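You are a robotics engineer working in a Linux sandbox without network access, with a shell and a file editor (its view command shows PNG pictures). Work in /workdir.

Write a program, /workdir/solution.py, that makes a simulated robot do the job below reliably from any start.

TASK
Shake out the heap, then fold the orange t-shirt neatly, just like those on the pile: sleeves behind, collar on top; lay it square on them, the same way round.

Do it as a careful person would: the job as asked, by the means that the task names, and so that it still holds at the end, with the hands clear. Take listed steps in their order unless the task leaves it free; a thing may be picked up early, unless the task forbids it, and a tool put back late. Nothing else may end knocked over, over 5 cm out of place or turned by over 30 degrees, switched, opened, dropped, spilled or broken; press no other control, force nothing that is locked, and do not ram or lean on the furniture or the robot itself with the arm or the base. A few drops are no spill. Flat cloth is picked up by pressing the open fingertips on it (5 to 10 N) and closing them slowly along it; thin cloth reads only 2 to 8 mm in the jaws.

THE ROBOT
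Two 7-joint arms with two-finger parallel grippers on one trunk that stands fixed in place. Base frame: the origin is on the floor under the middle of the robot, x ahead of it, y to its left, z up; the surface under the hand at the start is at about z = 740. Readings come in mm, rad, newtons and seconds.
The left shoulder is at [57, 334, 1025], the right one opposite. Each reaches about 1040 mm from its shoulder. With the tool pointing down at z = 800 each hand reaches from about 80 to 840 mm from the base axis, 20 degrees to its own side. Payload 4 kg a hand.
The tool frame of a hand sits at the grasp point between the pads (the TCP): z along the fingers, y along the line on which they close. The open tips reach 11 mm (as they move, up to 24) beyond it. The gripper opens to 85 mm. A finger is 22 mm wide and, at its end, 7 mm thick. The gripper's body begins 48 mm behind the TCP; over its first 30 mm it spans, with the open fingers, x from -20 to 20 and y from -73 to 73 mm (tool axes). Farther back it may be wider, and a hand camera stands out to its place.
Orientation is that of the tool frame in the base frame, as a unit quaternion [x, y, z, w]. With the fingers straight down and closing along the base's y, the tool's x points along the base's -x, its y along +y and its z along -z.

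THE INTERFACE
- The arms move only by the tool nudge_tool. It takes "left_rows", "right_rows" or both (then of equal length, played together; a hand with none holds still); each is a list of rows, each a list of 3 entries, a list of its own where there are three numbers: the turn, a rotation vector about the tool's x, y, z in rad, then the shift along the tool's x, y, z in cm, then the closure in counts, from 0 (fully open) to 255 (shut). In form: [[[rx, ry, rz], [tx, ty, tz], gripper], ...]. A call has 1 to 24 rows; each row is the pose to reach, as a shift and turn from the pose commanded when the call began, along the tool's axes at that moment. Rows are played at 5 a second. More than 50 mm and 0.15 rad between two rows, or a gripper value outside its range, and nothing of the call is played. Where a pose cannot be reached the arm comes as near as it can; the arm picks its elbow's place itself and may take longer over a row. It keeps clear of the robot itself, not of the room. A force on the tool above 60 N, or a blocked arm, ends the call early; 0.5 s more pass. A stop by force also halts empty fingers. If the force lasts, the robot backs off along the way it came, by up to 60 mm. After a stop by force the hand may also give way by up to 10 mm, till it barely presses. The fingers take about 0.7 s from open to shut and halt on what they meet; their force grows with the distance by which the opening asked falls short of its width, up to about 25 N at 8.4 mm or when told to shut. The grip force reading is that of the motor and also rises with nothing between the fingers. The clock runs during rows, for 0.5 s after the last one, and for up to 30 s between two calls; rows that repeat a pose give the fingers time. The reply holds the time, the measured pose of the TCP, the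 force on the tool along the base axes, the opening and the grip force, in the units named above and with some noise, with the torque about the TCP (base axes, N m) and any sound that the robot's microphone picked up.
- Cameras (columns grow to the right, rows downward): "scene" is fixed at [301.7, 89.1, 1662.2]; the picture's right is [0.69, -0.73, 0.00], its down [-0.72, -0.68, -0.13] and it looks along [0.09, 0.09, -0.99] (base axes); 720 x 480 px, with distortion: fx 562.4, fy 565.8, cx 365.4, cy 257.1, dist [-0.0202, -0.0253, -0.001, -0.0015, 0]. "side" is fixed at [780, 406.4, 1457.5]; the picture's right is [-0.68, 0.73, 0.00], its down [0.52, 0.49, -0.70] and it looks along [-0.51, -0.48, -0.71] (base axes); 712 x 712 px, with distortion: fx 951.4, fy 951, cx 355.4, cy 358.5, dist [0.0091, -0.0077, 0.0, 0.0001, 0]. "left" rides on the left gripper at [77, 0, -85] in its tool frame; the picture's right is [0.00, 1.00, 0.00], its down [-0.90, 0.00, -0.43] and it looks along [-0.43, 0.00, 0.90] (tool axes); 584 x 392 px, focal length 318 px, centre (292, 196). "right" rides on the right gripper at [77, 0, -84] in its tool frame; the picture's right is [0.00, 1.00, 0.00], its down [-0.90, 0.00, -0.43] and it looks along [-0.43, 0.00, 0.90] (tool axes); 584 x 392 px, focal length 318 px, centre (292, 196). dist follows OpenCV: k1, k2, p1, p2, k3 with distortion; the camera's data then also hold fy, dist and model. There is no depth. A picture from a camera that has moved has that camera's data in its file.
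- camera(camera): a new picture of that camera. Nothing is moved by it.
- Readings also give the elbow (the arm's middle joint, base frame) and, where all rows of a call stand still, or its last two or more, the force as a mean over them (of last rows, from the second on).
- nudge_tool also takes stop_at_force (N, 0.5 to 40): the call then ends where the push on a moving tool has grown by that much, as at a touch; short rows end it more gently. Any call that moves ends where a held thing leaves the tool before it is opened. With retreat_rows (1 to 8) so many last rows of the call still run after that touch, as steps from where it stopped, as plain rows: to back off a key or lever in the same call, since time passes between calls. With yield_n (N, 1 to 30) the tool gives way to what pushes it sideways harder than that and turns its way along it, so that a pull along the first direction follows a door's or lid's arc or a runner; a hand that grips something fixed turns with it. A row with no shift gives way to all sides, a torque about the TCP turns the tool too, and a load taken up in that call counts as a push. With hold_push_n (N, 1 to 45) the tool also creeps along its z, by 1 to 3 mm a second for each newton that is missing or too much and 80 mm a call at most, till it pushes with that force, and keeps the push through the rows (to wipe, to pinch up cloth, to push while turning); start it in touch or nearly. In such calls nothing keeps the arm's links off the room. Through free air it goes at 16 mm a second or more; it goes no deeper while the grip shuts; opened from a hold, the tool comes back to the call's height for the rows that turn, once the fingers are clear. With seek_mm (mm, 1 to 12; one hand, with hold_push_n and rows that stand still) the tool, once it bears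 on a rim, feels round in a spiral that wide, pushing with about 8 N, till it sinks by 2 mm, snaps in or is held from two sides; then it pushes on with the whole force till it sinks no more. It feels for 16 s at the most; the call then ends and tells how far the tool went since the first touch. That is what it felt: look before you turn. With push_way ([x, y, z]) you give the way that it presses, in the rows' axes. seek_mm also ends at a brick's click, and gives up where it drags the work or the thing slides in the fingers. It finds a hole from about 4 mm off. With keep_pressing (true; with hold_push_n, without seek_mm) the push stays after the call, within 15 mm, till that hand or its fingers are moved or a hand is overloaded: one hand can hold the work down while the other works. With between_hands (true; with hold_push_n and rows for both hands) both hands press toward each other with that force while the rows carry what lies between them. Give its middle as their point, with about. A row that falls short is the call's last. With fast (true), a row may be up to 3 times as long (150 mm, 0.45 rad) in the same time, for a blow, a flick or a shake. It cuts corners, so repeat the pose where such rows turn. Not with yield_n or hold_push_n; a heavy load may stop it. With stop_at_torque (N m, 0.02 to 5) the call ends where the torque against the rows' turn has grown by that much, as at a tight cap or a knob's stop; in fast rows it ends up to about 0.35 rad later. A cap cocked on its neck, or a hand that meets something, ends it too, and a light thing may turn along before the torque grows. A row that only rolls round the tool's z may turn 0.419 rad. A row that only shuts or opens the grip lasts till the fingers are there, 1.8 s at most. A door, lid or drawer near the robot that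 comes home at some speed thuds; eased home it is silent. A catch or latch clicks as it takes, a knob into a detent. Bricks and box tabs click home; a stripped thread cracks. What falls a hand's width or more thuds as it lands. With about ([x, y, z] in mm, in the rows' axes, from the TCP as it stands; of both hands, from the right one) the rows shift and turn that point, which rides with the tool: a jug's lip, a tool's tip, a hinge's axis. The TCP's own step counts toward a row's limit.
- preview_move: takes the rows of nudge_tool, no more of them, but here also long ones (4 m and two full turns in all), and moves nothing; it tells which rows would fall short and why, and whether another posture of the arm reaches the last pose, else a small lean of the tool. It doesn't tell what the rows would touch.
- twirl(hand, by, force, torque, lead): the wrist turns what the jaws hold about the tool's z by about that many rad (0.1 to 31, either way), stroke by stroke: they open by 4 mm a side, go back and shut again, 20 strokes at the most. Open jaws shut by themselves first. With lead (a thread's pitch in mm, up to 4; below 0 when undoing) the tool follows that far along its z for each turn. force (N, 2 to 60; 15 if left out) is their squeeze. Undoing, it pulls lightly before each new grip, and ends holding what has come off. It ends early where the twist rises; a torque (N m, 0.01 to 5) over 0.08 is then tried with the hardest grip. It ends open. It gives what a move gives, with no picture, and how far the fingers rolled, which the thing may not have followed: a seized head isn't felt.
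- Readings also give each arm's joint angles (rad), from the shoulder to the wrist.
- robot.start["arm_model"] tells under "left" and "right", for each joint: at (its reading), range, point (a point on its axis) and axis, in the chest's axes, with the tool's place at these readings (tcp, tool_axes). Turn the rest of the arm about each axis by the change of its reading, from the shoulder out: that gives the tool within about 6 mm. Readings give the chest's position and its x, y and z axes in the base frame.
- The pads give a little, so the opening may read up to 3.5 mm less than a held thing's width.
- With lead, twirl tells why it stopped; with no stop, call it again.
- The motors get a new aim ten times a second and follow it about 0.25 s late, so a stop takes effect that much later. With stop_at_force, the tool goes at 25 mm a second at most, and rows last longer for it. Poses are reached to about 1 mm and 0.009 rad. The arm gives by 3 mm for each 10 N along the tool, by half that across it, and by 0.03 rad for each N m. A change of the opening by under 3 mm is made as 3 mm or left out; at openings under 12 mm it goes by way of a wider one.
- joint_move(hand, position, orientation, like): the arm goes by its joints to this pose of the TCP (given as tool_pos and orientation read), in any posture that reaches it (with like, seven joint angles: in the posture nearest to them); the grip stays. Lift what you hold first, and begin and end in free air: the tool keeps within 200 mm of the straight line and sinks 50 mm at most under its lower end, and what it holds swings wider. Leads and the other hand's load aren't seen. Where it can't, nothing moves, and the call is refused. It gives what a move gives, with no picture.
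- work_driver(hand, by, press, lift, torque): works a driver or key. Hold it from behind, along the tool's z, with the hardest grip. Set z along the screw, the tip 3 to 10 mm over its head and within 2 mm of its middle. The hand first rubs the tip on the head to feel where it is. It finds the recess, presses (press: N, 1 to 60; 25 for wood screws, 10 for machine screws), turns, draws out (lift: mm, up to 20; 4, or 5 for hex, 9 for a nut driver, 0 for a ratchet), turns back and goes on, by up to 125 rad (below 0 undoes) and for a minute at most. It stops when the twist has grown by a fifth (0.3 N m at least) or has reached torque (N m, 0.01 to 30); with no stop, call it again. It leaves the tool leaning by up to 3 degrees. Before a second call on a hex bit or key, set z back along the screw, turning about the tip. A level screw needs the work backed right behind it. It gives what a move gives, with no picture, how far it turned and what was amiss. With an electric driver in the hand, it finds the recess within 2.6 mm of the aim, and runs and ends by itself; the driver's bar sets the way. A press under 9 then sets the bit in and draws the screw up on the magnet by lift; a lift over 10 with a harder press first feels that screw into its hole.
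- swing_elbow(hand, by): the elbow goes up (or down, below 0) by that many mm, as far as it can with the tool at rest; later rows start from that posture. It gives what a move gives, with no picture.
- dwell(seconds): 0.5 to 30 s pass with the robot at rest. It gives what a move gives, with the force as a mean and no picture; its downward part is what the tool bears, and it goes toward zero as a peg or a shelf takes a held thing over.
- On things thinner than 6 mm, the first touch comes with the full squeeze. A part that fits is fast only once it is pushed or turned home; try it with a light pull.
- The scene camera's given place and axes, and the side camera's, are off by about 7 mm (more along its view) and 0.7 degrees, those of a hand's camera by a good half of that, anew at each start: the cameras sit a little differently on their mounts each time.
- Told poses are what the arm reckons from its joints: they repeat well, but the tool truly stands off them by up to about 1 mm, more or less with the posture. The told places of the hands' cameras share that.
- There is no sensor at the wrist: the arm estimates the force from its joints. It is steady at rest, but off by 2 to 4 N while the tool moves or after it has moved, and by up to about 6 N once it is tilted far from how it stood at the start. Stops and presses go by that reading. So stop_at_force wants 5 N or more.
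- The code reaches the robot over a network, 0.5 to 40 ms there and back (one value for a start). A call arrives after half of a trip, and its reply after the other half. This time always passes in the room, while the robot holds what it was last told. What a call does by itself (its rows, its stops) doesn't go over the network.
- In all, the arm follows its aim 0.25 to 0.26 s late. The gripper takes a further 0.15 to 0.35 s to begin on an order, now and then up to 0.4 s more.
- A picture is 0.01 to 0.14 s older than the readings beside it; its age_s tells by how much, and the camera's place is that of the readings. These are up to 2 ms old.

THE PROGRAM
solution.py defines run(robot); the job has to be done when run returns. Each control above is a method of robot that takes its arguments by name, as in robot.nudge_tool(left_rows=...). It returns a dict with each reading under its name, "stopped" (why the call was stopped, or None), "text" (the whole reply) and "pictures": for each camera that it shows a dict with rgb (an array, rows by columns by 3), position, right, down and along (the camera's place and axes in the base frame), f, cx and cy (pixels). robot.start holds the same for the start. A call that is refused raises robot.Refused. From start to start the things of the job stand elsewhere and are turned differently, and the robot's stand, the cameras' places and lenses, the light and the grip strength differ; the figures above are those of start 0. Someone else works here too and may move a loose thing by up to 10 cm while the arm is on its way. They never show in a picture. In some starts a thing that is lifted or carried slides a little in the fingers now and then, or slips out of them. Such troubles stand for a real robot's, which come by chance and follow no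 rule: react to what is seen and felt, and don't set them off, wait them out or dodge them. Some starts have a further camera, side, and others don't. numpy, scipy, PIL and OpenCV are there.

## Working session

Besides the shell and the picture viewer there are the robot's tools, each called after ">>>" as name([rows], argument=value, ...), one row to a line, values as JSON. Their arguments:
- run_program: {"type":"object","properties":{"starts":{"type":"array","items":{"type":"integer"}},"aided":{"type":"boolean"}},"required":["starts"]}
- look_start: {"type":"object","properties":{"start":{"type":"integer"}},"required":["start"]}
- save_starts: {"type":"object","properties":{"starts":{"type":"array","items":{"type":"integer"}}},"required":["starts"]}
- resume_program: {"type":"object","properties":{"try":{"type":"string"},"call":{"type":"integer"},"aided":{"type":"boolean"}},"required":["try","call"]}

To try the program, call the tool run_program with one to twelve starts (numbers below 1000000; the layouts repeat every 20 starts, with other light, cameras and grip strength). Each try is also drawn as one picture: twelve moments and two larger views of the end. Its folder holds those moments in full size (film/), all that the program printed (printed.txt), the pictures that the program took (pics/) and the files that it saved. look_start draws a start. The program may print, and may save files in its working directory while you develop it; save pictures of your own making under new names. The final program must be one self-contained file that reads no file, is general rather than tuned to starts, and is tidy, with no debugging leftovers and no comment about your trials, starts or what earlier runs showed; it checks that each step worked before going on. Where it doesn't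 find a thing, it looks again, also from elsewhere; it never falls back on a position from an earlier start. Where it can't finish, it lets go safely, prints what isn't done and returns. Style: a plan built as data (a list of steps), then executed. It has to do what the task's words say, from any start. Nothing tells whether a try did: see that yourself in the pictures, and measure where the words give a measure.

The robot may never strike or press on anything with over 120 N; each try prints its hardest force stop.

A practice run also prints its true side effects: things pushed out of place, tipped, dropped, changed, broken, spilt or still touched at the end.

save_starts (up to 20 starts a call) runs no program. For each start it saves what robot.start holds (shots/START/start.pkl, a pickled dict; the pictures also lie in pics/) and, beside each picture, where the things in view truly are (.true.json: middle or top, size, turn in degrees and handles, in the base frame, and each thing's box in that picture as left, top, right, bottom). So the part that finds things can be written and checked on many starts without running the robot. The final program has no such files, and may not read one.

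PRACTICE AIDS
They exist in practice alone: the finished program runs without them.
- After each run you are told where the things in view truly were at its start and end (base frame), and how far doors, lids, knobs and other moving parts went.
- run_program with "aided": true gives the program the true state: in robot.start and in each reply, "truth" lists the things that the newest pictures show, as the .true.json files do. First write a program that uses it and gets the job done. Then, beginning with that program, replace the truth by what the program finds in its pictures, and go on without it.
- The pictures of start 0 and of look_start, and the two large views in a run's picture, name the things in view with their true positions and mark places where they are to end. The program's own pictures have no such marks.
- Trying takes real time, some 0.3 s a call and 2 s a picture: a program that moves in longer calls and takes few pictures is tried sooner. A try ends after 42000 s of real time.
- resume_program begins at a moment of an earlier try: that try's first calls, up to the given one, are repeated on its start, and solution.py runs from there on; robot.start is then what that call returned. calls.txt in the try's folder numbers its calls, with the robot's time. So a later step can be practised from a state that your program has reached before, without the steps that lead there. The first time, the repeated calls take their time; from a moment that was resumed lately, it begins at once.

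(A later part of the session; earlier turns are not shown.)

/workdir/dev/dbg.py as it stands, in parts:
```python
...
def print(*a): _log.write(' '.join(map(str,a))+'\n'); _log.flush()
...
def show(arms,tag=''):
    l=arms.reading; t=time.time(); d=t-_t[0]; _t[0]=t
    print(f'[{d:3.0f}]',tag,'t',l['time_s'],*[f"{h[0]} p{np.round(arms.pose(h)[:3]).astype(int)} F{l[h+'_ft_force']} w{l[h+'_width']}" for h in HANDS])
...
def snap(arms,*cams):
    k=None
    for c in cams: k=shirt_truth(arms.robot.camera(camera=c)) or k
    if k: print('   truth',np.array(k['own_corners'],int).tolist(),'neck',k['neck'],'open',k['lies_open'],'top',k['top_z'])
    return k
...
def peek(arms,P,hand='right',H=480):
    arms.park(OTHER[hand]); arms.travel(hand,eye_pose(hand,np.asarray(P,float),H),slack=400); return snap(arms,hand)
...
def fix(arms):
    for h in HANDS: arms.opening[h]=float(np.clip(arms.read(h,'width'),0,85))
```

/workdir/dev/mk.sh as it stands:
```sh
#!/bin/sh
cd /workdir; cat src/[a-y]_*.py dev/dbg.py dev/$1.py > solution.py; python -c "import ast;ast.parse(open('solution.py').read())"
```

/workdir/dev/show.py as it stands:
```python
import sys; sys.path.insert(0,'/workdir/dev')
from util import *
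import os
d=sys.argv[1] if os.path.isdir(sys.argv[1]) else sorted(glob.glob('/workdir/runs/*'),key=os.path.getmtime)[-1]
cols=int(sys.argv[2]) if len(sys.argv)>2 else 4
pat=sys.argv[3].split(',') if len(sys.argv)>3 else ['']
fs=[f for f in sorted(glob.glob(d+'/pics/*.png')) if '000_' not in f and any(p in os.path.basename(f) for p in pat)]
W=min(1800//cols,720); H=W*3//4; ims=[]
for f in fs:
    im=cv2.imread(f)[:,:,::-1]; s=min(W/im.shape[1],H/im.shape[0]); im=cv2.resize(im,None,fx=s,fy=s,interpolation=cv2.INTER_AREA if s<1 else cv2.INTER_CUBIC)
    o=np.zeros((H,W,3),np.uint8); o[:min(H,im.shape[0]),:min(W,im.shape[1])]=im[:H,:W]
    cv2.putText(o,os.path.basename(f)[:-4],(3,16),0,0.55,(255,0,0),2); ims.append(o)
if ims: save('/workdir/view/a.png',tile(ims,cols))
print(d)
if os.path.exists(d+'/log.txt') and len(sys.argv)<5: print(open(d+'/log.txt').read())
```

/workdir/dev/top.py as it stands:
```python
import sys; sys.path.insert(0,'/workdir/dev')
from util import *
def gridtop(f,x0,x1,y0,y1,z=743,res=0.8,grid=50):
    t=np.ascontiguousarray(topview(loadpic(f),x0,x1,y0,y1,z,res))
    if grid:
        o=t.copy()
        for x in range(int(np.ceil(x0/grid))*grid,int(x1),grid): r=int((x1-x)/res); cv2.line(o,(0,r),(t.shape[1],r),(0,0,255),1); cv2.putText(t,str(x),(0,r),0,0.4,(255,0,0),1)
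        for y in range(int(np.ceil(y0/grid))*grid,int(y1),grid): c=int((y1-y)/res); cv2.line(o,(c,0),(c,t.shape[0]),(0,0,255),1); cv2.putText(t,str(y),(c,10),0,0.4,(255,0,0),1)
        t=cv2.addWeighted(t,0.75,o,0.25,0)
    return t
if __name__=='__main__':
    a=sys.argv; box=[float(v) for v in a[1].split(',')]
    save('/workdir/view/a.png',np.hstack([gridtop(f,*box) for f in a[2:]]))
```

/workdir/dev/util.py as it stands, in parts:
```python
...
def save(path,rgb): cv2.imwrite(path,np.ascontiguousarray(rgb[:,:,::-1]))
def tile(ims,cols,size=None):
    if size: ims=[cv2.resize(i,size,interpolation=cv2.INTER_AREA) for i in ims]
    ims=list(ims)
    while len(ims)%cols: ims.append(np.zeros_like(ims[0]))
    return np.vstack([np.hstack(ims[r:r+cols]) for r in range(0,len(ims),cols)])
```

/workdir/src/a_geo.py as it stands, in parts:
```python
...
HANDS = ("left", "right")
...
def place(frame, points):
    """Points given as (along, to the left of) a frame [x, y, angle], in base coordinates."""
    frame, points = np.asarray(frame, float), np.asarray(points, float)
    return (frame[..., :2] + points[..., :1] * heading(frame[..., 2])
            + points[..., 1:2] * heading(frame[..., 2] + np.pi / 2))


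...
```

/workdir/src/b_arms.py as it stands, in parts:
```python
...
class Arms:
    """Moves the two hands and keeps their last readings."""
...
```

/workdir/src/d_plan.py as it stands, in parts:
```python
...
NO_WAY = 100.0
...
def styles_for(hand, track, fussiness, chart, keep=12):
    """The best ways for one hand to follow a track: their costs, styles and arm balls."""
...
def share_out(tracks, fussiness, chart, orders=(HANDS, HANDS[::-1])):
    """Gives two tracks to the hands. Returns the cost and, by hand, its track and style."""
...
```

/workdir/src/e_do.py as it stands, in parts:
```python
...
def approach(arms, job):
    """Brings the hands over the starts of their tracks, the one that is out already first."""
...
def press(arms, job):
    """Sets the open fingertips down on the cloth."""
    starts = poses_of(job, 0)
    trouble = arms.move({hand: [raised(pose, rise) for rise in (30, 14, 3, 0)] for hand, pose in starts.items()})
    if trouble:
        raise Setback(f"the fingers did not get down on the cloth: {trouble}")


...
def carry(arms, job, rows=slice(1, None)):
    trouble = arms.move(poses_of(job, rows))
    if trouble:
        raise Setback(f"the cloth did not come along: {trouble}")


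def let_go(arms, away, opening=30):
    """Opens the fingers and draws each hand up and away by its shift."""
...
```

```bash
cd /workdir; python dev/show.py last 3
```

```text
/workdir/runs/021_start0
0.08531830434820034 {'left': array([-3.14,  0.  ,  0.45]), 'right': array([0.  , 0.  , 0.45])}
[  7] hover t 63.9 l p[591 170 850] F[1.1, 2.0, 2.4] w31.7 r p[285 134 850] F[-2.2, -0.2, 0.3] w32.3
[  6] pressed t 65.5 l p[593 170 744] F[0.0, 2.3, 9.8] w31.9 r p[285 136 742] F[0.0, -0.1, 5.0] w32.3
[ 22] pinched t 67.8 l p[591 169 744] F[0.8, 0.4, 10.8] w4.0 r p[285 135 742] F[1.9, -0.4, 3.9] w4.0
   truth [[272, -167, 746], [284, 144, 742], [578, 171, 741], [579, -157, 741]] neck [685.0, 14.0, 742.0] open 0.89 top 769.0
[ 26] over t 69.9 l p[598  36 748] F[-0.3, 1.6, 9.1] w4.0 r p[289  38 749] F[0.9, 0.2, 2.1] w4.0
[ 30] free t 73.4 l p[600 -13 854] F[-1.0, -0.3, 1.0] w29.9 r p[291 -12 859] F[-0.1, 0.2, 1.2] w29.9
   truth [[273, -169, 746], [283, 38, 763], [591, 65, 761], [579, -157, 741]] neck [688.0, 10.0, 742.0] open 0.68 top 783.0
   truth [[273, -169, 746], [283, 38, 763], [591, 65, 761], [579, -157, 741]] neck [688.0, 10.0, 742.0] open 0.68 top 783.0
0.10640884989196653 {'left': array([0.  , 0.  , 0.45]), 'right': array([0.  , 0.  , 0.45])}
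[ 10] hover t 82.6 l p[ 300 -161  852] F[0.6, -0.5, -0.5] w31.9 r p[ 609 -176  850] F[-0.6, -0.3, -1.0] w31.7
[  6] pressed t 84.1 l p[ 299 -161  742] F[-0.5, 0.3, 6.6] w32.3 r p[ 610 -177  743] F[-2.3, 0.5, 5.7] w31.9
[ 19] pinched t 86.2 l p[ 301 -161  742] F[1.6, 2.4, 6.4] w2.0 r p[ 608 -176  743] F[-2.0, 2.0, 7.0] w2.9
   truth [[281, -162, 741], [279, 31, 764], [586, 60, 761], [588, -163, 741]] neck [684.0, 6.0, 742.0] open 0.69 top 783.0
[ 19] over t 88.5 l p[294 -64 749] F[1.6, -0.9, 2.3] w2.0 r p[601 -19 748] F[-1.9, -0.5, 3.9] w2.9
[ 18] free t 91.0 l p[291 -13 858] F[1.8, 0.1, 0.7] w29.9 r p[598  31 856] F[-1.2, 0.0, -1.3] w29.9
   truth [[268, -53, 750], [282, 29, 765], [588, 63, 761], [618, -46, 761]] neck [686.0, 10.0, 742.0] open 0.47 top 782.0
   truth [[268, -53, 750], [282, 29, 765], [588, 63, 761], [618, -46, 761]] neck [686.0, 10.0, 742.0] open 0.47 top 782.0
```

View /workdir/view/a.png

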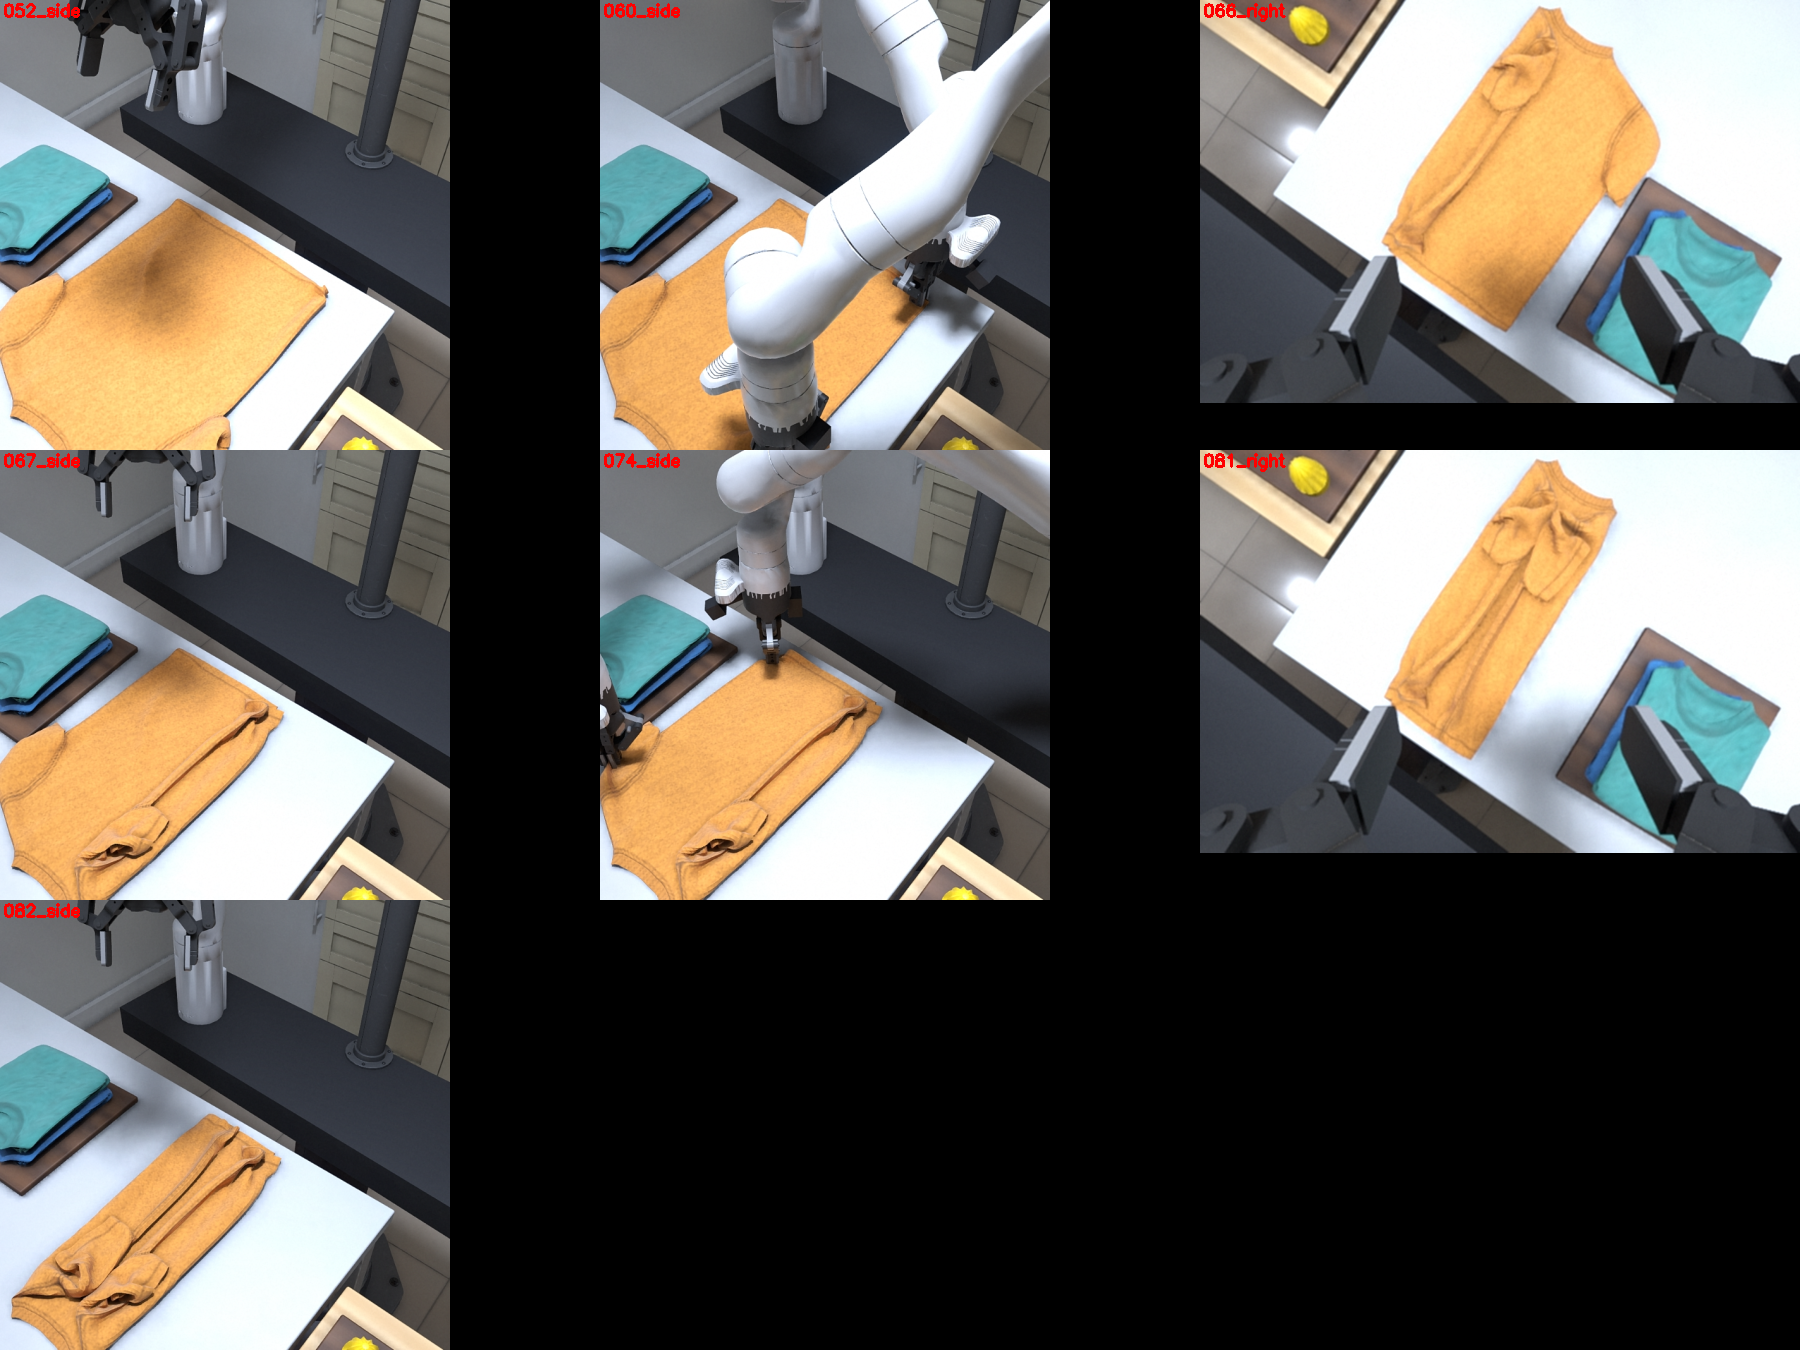

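```bash
cd /workdir; ls runs/008_start0/pics runs/007_start0/pics runs/016_start0/pics | tr '\n' ' '; python dev/top.py 230,730,-200,200,750,0.8 $(ls runs/007_start0/pics/*right.png | tail -1) $(ls runs/008_start0/pics/*right.png | tail -1) runs/021_start0/pics/081_right.png
```

```text
runs/007_start0/pics: 051_side.json 051_side.png 057_side.json 057_side.png 058_left.json 058_left.png 059_right.json 059_right.png 061_side.json 061_side.png 062_left.json 062_left.png 063_right.json 063_right.png 068_right.json 068_right.png 069_side.json 069_side.png  runs/008_start0/pics: 071_side.json 071_side.png 076_side.json 076_side.png 078_side.json 078_side.png 082_right.json 082_right.png 083_side.json 083_side.png 088_side.json 088_side.png 090_side.json 090_side.png 094_right.json 094_right.png 095_side.json 095_side.png  runs/016_start0/pics: 145_right.json 145_right.png 153_left.json 153_left.png 155_left.json 155_left.png 157_left.json 157_left.png 159_left.json 159_left.png 161_left.json 161_left.png 164_left.json 164_left.png 166_left.json 166_left.png 168_right.json 168_right.png 169_side.json 169_side.png 
```

View /workdir/view/a.png

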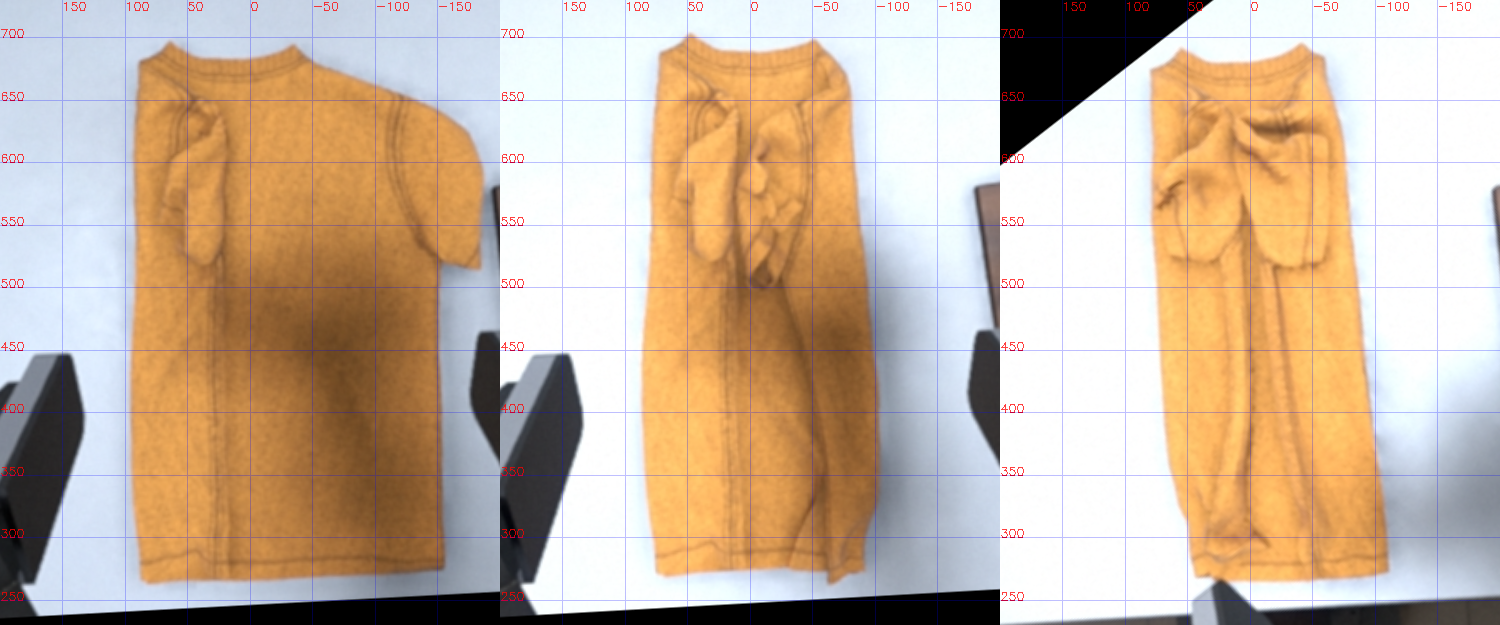

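```bash
cd /workdir; cat >> src/d_plan.py <<'E'


def give_to_one(track, fussiness, chart):
    """Gives a track to the hand that follows it best. Returns the cost and the job."""
    best = NO_WAY, None
    for hand in HANDS:
        costs, styles, _ = styles_for(hand, track, fussiness, chart, keep=1)
        if costs[0] < best[0]:
            best = costs[0], {hand: (track, styles[0])}
    return best
E
cat >> dev/dbg.py <<'E'
def slide_track(f0,f1,pt,h,w=80,n=6,rot=1.0):
    out=[]
    for t in np.linspace(0,1,n+1):
        mid=place(f0,pt)*(1-t)+place(f1,pt)*t
        out.append([*mid,h,f0[2]+rot*(f1[2]-f0[2])*t+np.pi/2,w,1])
    return np.array(out)
def about(f,pt,d,da): 
    m=place(f,pt)+d; return np.r_[place(np.r_[m,f[2]+da],-np.array(pt,float)),f[2]+da]
def do_slide(arms,job):
    approach(arms,job); show(arms,'hover'); press(arms,job); show(arms,'pressed'); carry(arms,job); show(arms,'slid'); snap(arms,'side')
    let_go(arms,{h:np.zeros(2) for h in job})
E
cat > dev/x2.py <<'E'
def run(robot):
    arms=Arms(robot); fix(arms); f=np.array([270.,-14,np.radians(2.9)]); pt=(225,-10)
    f1=about(f,pt,np.array([130,0]),np.radians(40))
    c,job=give_to_one(slide_track(f,f1,pt,0.5),20,NoChart); print(c,{h:j[1] for h,j in job.items()})
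    do_slide(arms,job); peek(arms,place(f1,pt))
    f2=about(f1,pt,np.array([-60,0]),np.radians(-50))
    c,job=share_out([slide_track(f1,f2,p,0.5,w=60) for p in ((90,-10),(330,-10))],0.5,NoChart); print(c,{h:j[1] for h,j in job.items()})
    do_slide(arms,job); peek(arms,place(f2,pt))
E
dev/mk.sh x2
```

```text
(no output)
```

>>> resume_program(try="007_start0", call=55, aided=true)

```text
start 0: the program ran to its end; ended at 114 s after 20 calls; force stops 0; side effects: none; picture: runs/022_start0/film.png
truly, at the start (base frame, mm): small orange t-shirt middle [448.0, 87.0, 772.0], its own corners (two of the hem, then the upper outer ends) [[527.0, 85.0, 741.0], [454.0, 83.0, 741.0], [408.0, 190.0, 741.0], [496.0, 6.0, 741.0]], the middle of its top edge [366.0, 118.0, 745.0], 20% lying open; squeezer cover middle [641.0, 326.0, 785.0], turned -87.0 degrees; pip ring middle [538.0, 324.0, 759.0], turned -87.0 degrees; squeezer cone middle [451.0, 319.0, 773.0], turned -87.0 degrees; squeezer beaker middle [490.0, 425.0, 787.0], turned -87.0 degrees; squeezer board middle [553.0, 381.0, 746.0], turned -87.0 degrees; squeezer strainer middle [615.0, 438.0, 765.0], turned -87.0 degrees; folded teal t-shirt middle [461.0, -328.0, 783.0], turned -82.0 degrees; folded blue t-shirt middle [472.0, -320.0, 762.0], turned -85.0 degrees; linen board middle [465.0, -322.0, 746.0], turned -84.0 degrees; citrus squeezer leaflet middle [890.0, 505.0, 873.0], turned -87.0 degrees
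truly, at the end (base frame, mm): small orange t-shirt middle [555.0, -11.0, 748.0], its own corners (two of the hem, then the upper outer ends) [[307.0, -31.0, 751.0], [359.0, 86.0, 756.0], [647.0, 23.0, 757.0], [587.0, -159.0, 741.0]], the middle of its top edge [733.0, -57.0, 751.0], 64% lying open; squeezer beaker middle [490.0, 425.0, 787.0], turned -87.0 degrees; squeezer cone middle [451.0, 319.0, 773.0], turned -87.0 degrees; pip ring middle [538.0, 324.0, 759.0], turned -87.0 degrees; squeezer board middle [553.0, 381.0, 746.0], turned -87.0 degrees; squeezer strainer middle [615.0, 438.0, 765.0], turned -87.0 degrees; squeezer cover middle [641.0, 326.0, 785.0], turned -87.0 degrees; folded teal t-shirt middle [461.0, -328.0, 783.0], turned -82.0 degrees; folded blue t-shirt middle [472.0, -320.0, 762.0], turned -85.0 degrees; linen board middle [465.0, -322.0, 746.0], turned -84.0 degrees
```

```bash
cd /workdir; python dev/show.py last 4
```

```text
/workdir/runs/022_start0
0.04174904307254761 {'left': array([-3.14,  0.  ,  0.45])}
[  5] hover t 76.7 l p[495 -13 852] F[0.1, 0.5, -0.7] w79.2 r p[ 379 -429 1079] F[-0.7, 2.3, -1.2] w85.1
[  6] pressed t 78.2 l p[496 -13 743] F[0.1, 1.2, 6.6] w80.1 r p[ 379 -429 1079] F[-0.6, 2.7, -1.3] w85.1
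[ 13] slid t 79.9 l p[625 -13 742] F[-0.3, 1.4, 7.8] w80.7 r p[ 379 -429 1079] F[-0.9, 2.3, -1.2] w85.1
   truth [[459, -207, 758], [410, -92, 756], [650, 70, 757], [687, -122, 741]] neck [771.0, 79.0, 742.0] open 0.61 top 775.0
   truth [[460, -207, 758], [410, -92, 756], [650, 70, 757], [687, -122, 741]] neck [772.0, 79.0, 742.0] open 0.61 top 775.0
0.2754516428378532 {'left': array([-2.88,  0.  ,  0.45]), 'right': array([0.  , 0.  , 0.45])}
[ 31] hover t 102.3 l p[704  60 851] F[0.0, 1.9, 0.0] w60.1 r p[ 526 -105  850] F[-0.7, -0.6, 0.2] w60.1
[  8] pressed t 103.8 l p[702  59 744] F[1.0, -0.4, 3.7] w60.5 r p[ 527 -103  744] F[-1.2, 0.0, 7.2] w60.7
[ 36] slid t 106.8 l p[672 -25 745] F[1.5, 2.1, 6.4] w60.7 r p[433   4 743] F[0.9, -1.2, 8.7] w61.6
   truth [[311, -27, 751], [359, 84, 757], [649, 23, 757], [587, -159, 741]] neck [733.0, -57.0, 751.0] open 0.63 top 777.0
   truth [[307, -31, 751], [359, 86, 756], [647, 23, 757], [587, -159, 741]] neck [733.0, -57.0, 751.0] open 0.64 top 777.0
```

View /workdir/view/a.png

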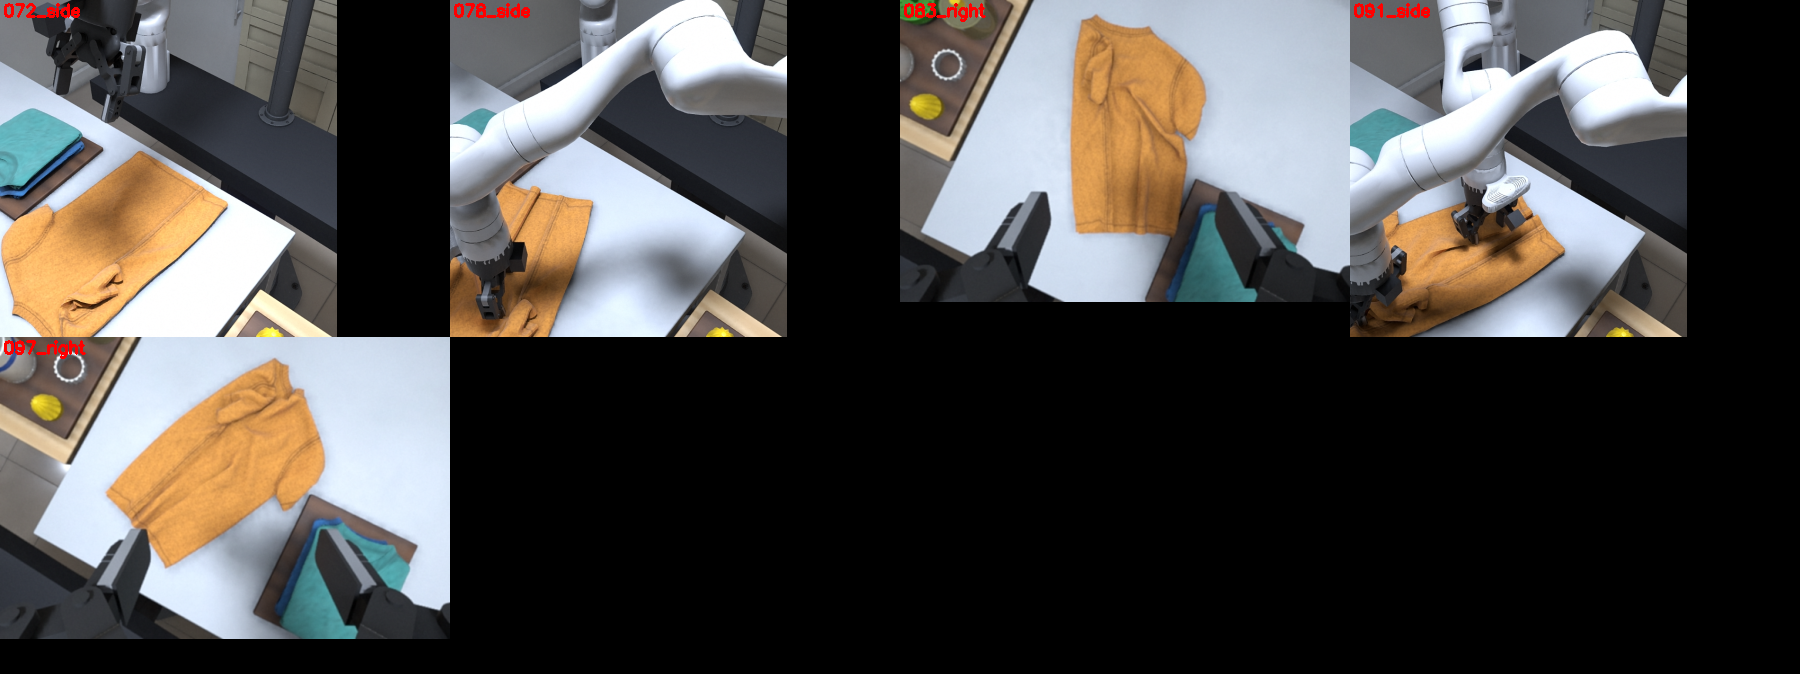

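```bash
cd /workdir; cat dev/e7.py dev/e16.py dev/e17.py; ls runs/017_start0/pics runs/018_start0/pics | tr '\n' ' '; python - <<'E'
import sys; sys.path.insert(0,'/workdir/dev')
from top import *
fs=[f for r in ('017','018') for f in sorted(glob.glob(f'/workdir/runs/{r}_start0/pics/*right.png'))]
print(fs)
save('/workdir/view/a.png',tile([gridtop(f,220,740,-240,240,748,1.2) for f in fs],4))
E
```

```text
def run(robot):
    b=Bot(robot); T=table(0)
    O=np.array([267.,0]); al=rad(1.8); a=vec(al); s=vec(al+np.pi/2)
    S=lambda A,B: O+a*A+s*B
    f=92
    fold(b,{'right':(S(300,-178),S(298,-(2*f-160)),al)},look=('side',))
    k=b.look('right',T(220,220),yaw=rad(3),z=1100); snap(b,'side')
    H=np.array(k['own_corners'][0][:2])
    fold(b,{'right':(H+a*20+s*8,S(22,-(2*f-130)),al)},look=('side',))
    b.look('right',T(220,220),yaw=rad(3),z=1100); snap(b,'side'); b.show('end')
def run(robot):
    b=Bot(robot); T=table(0); h='right'; k=snap(b,'right'); S,al=frame(k); s=vec(al+np.pi/2); a=vec(al); f=92
    # untuck left sleeve by its top edge
    P=S(355,140); grab(b,h,P,-a,al+np.pi/2)
    b.go(right=[b.pinch_pose(h,P-a*15,al+np.pi/2,0,75)]); snap(b,'side')
    b.go(right=[b.pinch_pose(h,P+s*15,al+np.pi/2,0,45),b.pinch_pose(h,P+a*15,al+np.pi/2,0,8)])
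    b.release(w=26,right=a*30)
    k=b.look('right',T(220,220),yaw=rad(3),z=1100); snap(b,'side'); S,al=frame(k)
    # hem corner first, then the sleeve
    P=S(30,134); grab(b,h,P,-s,al); over(b,h,P,S(34,2*f-134+3),al,look=('side',))
    k=b.look('right',T(220,220),yaw=rad(3),z=1100); snap(b,'side')
    A=np.array(k['own_corners'][2][:2]); P=A-a*25-s*25; B=(P-S(0,0))@s
    grab(b,h,P,-s,al); over(b,h,P,P-s*(2*(B-f)-3),al,look=('side',))
    k=b.look('right',T(220,220),yaw=rad(3),z=1100); snap(b,'side'); S,al=frame(k)
    # right side in one go
    P=S(215,-134); grab(b,h,P,s,al); over(b,h,P,S(215,-(2*f-134+3)),al,look=('side',))
    k=b.look('right',T(220,220),yaw=rad(3),z=1100); snap(b,'side'); b.show('end')
def run(robot):
    b=Bot(robot); T=table(0); h='right'; k=snap(b,'right'); S,al=frame(k); s=vec(al+np.pi/2); a=vec(al)
    C=S(235,0); y=al+np.pi/2; w=82
    q=lambda P,z,y: tipq(np.r_[P,z],y,w=w)
    b.go(fast=True,right=q(C,800,y))
    b.go(right=[q(C,z,y) for z in (760,748,741)]); b.show('pressed')
    D=C+a*130
    b.go(right=q(D,741,y)); b.show('moved'); snap(b,'side','scene')
    b.go(right=q(D+a*20,741,y-rad(45))); b.show('turned'); snap(b,'side','scene')
    b.go(right=q(D+a*20,760,y-rad(45)))
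    b.look('right',D,yaw=rad(3),z=1150); snap(b,'side'); b.show('end')
    D=D+a*20; y-=rad(45)
    b.go(fast=True,right=q(D,800,y))
    b.go(right=[q(D,z,y) for z in (760,748,741)]); b.show('pressed')
    b.go(right=q(C,741,y+rad(45))); b.show('back')
    b.go(right=q(C,760,y+rad(45)))
    b.look('right',C,yaw=rad(3),z=1150); snap(b,'side'); b.show('end')
runs/017_start0/pics: 052_side.json 052_side.png 053_right.json 053_right.png 059_side.json 059_side.png 064_right.json 064_right.png 065_side.json 065_side.png 071_side.json 071_side.png 074_right.json 074_right.png 075_side.json 075_side.png 081_side.json 081_side.png 085_right.json 085_right.png 086_side.json 086_side.png 092_side.json 092_side.png 096_right.json 096_right.png 097_side.json 097_side.png  runs/018_start0/pics: 052_side.json 052_side.png 053_right.json 053_right.png 057_side.json 057_side.png 058_scene.json 058_scene.png 060_side.json 060_side.png 061_scene.json 061_scene.png 064_right.json 064_right.png 065_side.json 065_side.png 072_right.json 072_right.png 073_side.json 073_side.png ['/workdir/runs/017_start0/pics/053_right.png', '/workdir/runs/017_start0/pics/064_right.png', '/workdir/runs/017_start0/pics/074_right.png', '/workdir/runs/017_start0/pics/085_right.png', '/workdir/runs/017_start0/pics/096_right.png', '/workdir/runs/018_start0/pics/053_right.png', '/workdir/runs/018_start0/pics/064_right.png', '/workdir/runs/018_start0/pics/072_right.png']
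```

View /workdir/view/a.png

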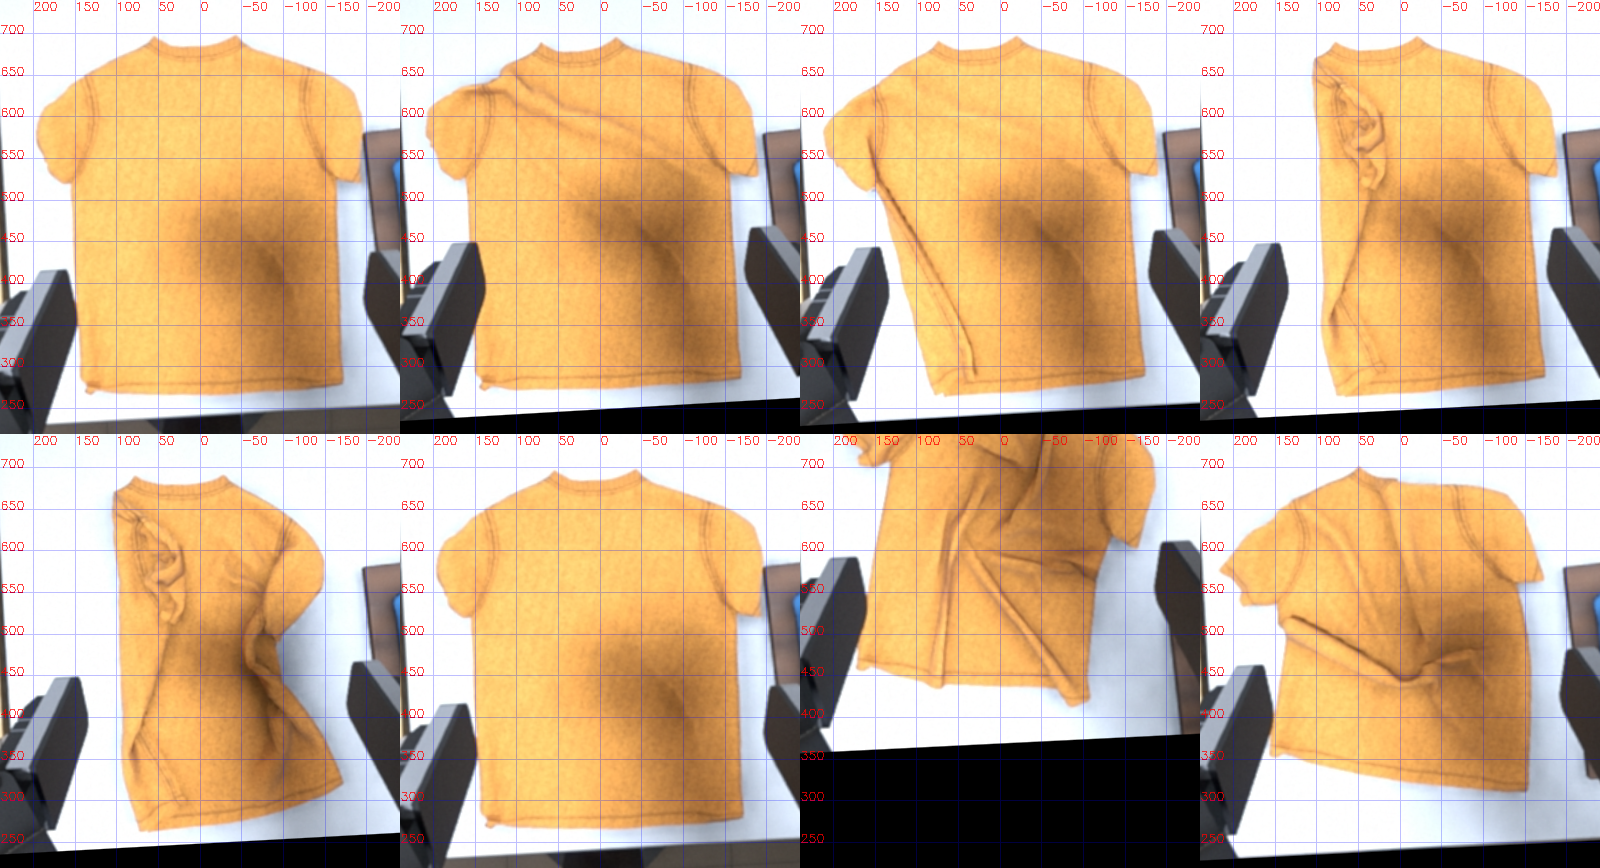

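```bash
cd /workdir; cat > dev/x3.py <<'E'
def run(robot):
    arms=Arms(robot); fix(arms); f=np.array([272.,-5,0.]); pt=(225,0)
    f1=about(f,pt,np.array([20,60]),np.radians(0))
    c,job=give_to_one(slide_track(f,f1,pt,2.0),20,NoChart); print(c,{h:j[1] for h,j in job.items()})
    do_slide(arms,job); peek(arms,place(f1,pt))
    f2=about(f1,pt,np.array([30,-30]),np.radians(-45))
    c,job=give_to_one(slide_track(f1,f2,pt,2.0,n=10),20,NoChart); print(c,{h:j[1] for h,j in job.items()})
    do_slide(arms,job); peek(arms,place(f2,pt))
    f3=about(f2,pt,np.array([0,0]),np.radians(45))
    c,job=share_out([slide_track(f2,f3,p,2.0,w=70) for p in ((85,0),(345,0))],3,NoChart); print(c,{h:j[1] for h,j in job.items()})
    do_slide(arms,job); peek(arms,place(f3,pt))
E
dev/mk.sh x3
```

```text
(no output)
```

>>> resume_program(try="008_start0", call=75, aided=true)

```text
start 0: the program ran to its end; ended at 130 s after 26 calls; force stops 0; side effects: none; picture: runs/023_start0/film.png
truly, at the start (base frame, mm): small orange t-shirt middle [448.0, 87.0, 772.0], its own corners (two of the hem, then the upper outer ends) [[527.0, 85.0, 741.0], [454.0, 83.0, 741.0], [408.0, 190.0, 741.0], [496.0, 6.0, 741.0]], the middle of its top edge [366.0, 118.0, 745.0], 20% lying open; squeezer cover middle [641.0, 326.0, 785.0], turned -87.0 degrees; pip ring middle [538.0, 324.0, 759.0], turned -87.0 degrees; squeezer cone middle [451.0, 319.0, 773.0], turned -87.0 degrees; squeezer beaker middle [490.0, 425.0, 787.0], turned -87.0 degrees; squeezer board middle [553.0, 381.0, 746.0], turned -87.0 degrees; squeezer strainer middle [615.0, 438.0, 765.0], turned -87.0 degrees; folded teal t-shirt middle [461.0, -328.0, 783.0], turned -82.0 degrees; folded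 blue t-shirt middle [472.0, -320.0, 762.0], turned -85.0 degrees; linen board middle [465.0, -322.0, 746.0], turned -84.0 degrees; citrus squeezer leaflet middle [890.0, 505.0, 873.0], turned -87.0 degrees
truly, at the end (base frame, mm): small orange t-shirt middle [525.0, 17.0, 749.0], its own corners (two of the hem, then the upper outer ends) [[307.0, -92.0, 758.0], [325.0, -22.0, 770.0], [593.0, 75.0, 756.0], [595.0, 9.0, 755.0]], the middle of its top edge [719.0, 60.0, 742.0], 48% lying open; squeezer beaker middle [490.0, 425.0, 787.0], turned -87.0 degrees; squeezer cone middle [451.0, 319.0, 773.0], turned -87.0 degrees; pip ring middle [538.0, 324.0, 759.0], turned -87.0 degrees; squeezer board middle [553.0, 381.0, 746.0], turned -87.0 degrees; squeezer strainer middle [615.0, 438.0, 765.0], turned -87.0 degrees; squeezer cover middle [641.0, 326.0, 785.0], turned -87.0 degrees; folded teal t-shirt middle [465.0, -317.0, 783.0], turned -80.0 degrees; folded blue t-shirt middle [476.0, -307.0, 762.0], turned -83.0 degrees
```

```bash
cd /workdir; d=$(ls -d runs/* | tail -1); cat $d/log.txt; python dev/top.py 230,780,-220,240,750,0.9 $d/pics/*right.png
```

```text
0.051517984140635346 {'right': array([0.  , 0.  , 0.45])}
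[  3] hover t 95.3 l p[ 380  430 1080] F[1.3, 0.5, 1.3] w85.1 r p[497  -6 851] F[-0.4, 1.5, -0.2] w81.2
[ 12] pressed t 97.4 l p[ 380  430 1080] F[1.5, 0.5, 1.1] w85.1 r p[497  -4 745] F[-1.5, 0.1, 3.9] w80.3
[ 15] slid t 99.1 l p[ 380  430 1080] F[1.5, 0.5, 1.1] w85.1 r p[516  54 743] F[-1.2, -2.6, 5.2] w82.1
   truth [[289, -52, 756], [290, 55, 757], [582, 99, 756], [569, 41, 749]] neck [703.0, 57.0, 742.0] open 0.51 top 777.0
   truth [[289, -52, 756], [290, 55, 757], [582, 100, 756], [570, 39, 754]] neck [703.0, 58.0, 742.0] open 0.52 top 776.0
0.051517984140635346 {'right': array([0.  , 0.  , 0.45])}
[ 17] hover t 104.2 l p[ 380  430 1080] F[0.9, 0.4, 1.1] w85.1 r p[517  54 852] F[-0.6, 0.3, -0.5] w80.7
[ 14] pressed t 106.5 l p[ 380  430 1080] F[0.8, 0.2, 1.2] w85.1 r p[519  55 745] F[0.7, -0.2, 4.7] w80.7
[ 22] slid t 109.0 l p[ 380  430 1080] F[0.7, 0.0, 1.2] w85.1 r p[546  26 743] F[-2.5, 1.9, 6.5] w82.5
   truth [[297, 40, 756], [349, 135, 757], [611, 31, 756], [567, -18, 748]] neck [694.0, -64.0, 742.0] open 0.49 top 781.0
   truth [[294, 41, 756], [350, 137, 756], [611, 30, 756], [569, -19, 753]] neck [694.0, -66.0, 742.0] open 0.5 top 780.0
0.2408952480101027 {'left': array([-3.14,  0.  ,  0.45]), 'right': array([0.  , 0.  , 0.45])}
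[ 21] hover t 118.9 l p[447 123 852] F[-0.4, -0.4, -0.1] w69.5 r p[632 -60 852] F[0.5, 1.1, -0.4] w70.8
[  8] pressed t 120.4 l p[449 124 745] F[-0.5, 1.3, 5.8] w70.4 r p[632 -60 744] F[-1.5, -0.9, 4.1] w71.3
[ 36] slid t 123.5 l p[409  26 744] F[1.2, 2.4, 11.0] w71.3 r p[668  24 745] F[-1.8, -2.9, 5.3] w71.3
   truth [[306, -89, 757], [328, -20, 773], [593, 75, 756], [596, 9, 755]] neck [719.0, 61.0, 742.0] open 0.47 top 778.0
   truth [[307, -92, 758], [325, -22, 770], [593, 75, 756], [595, 9, 755]] neck [719.0, 60.0, 742.0] open 0.48 top 775.0
```

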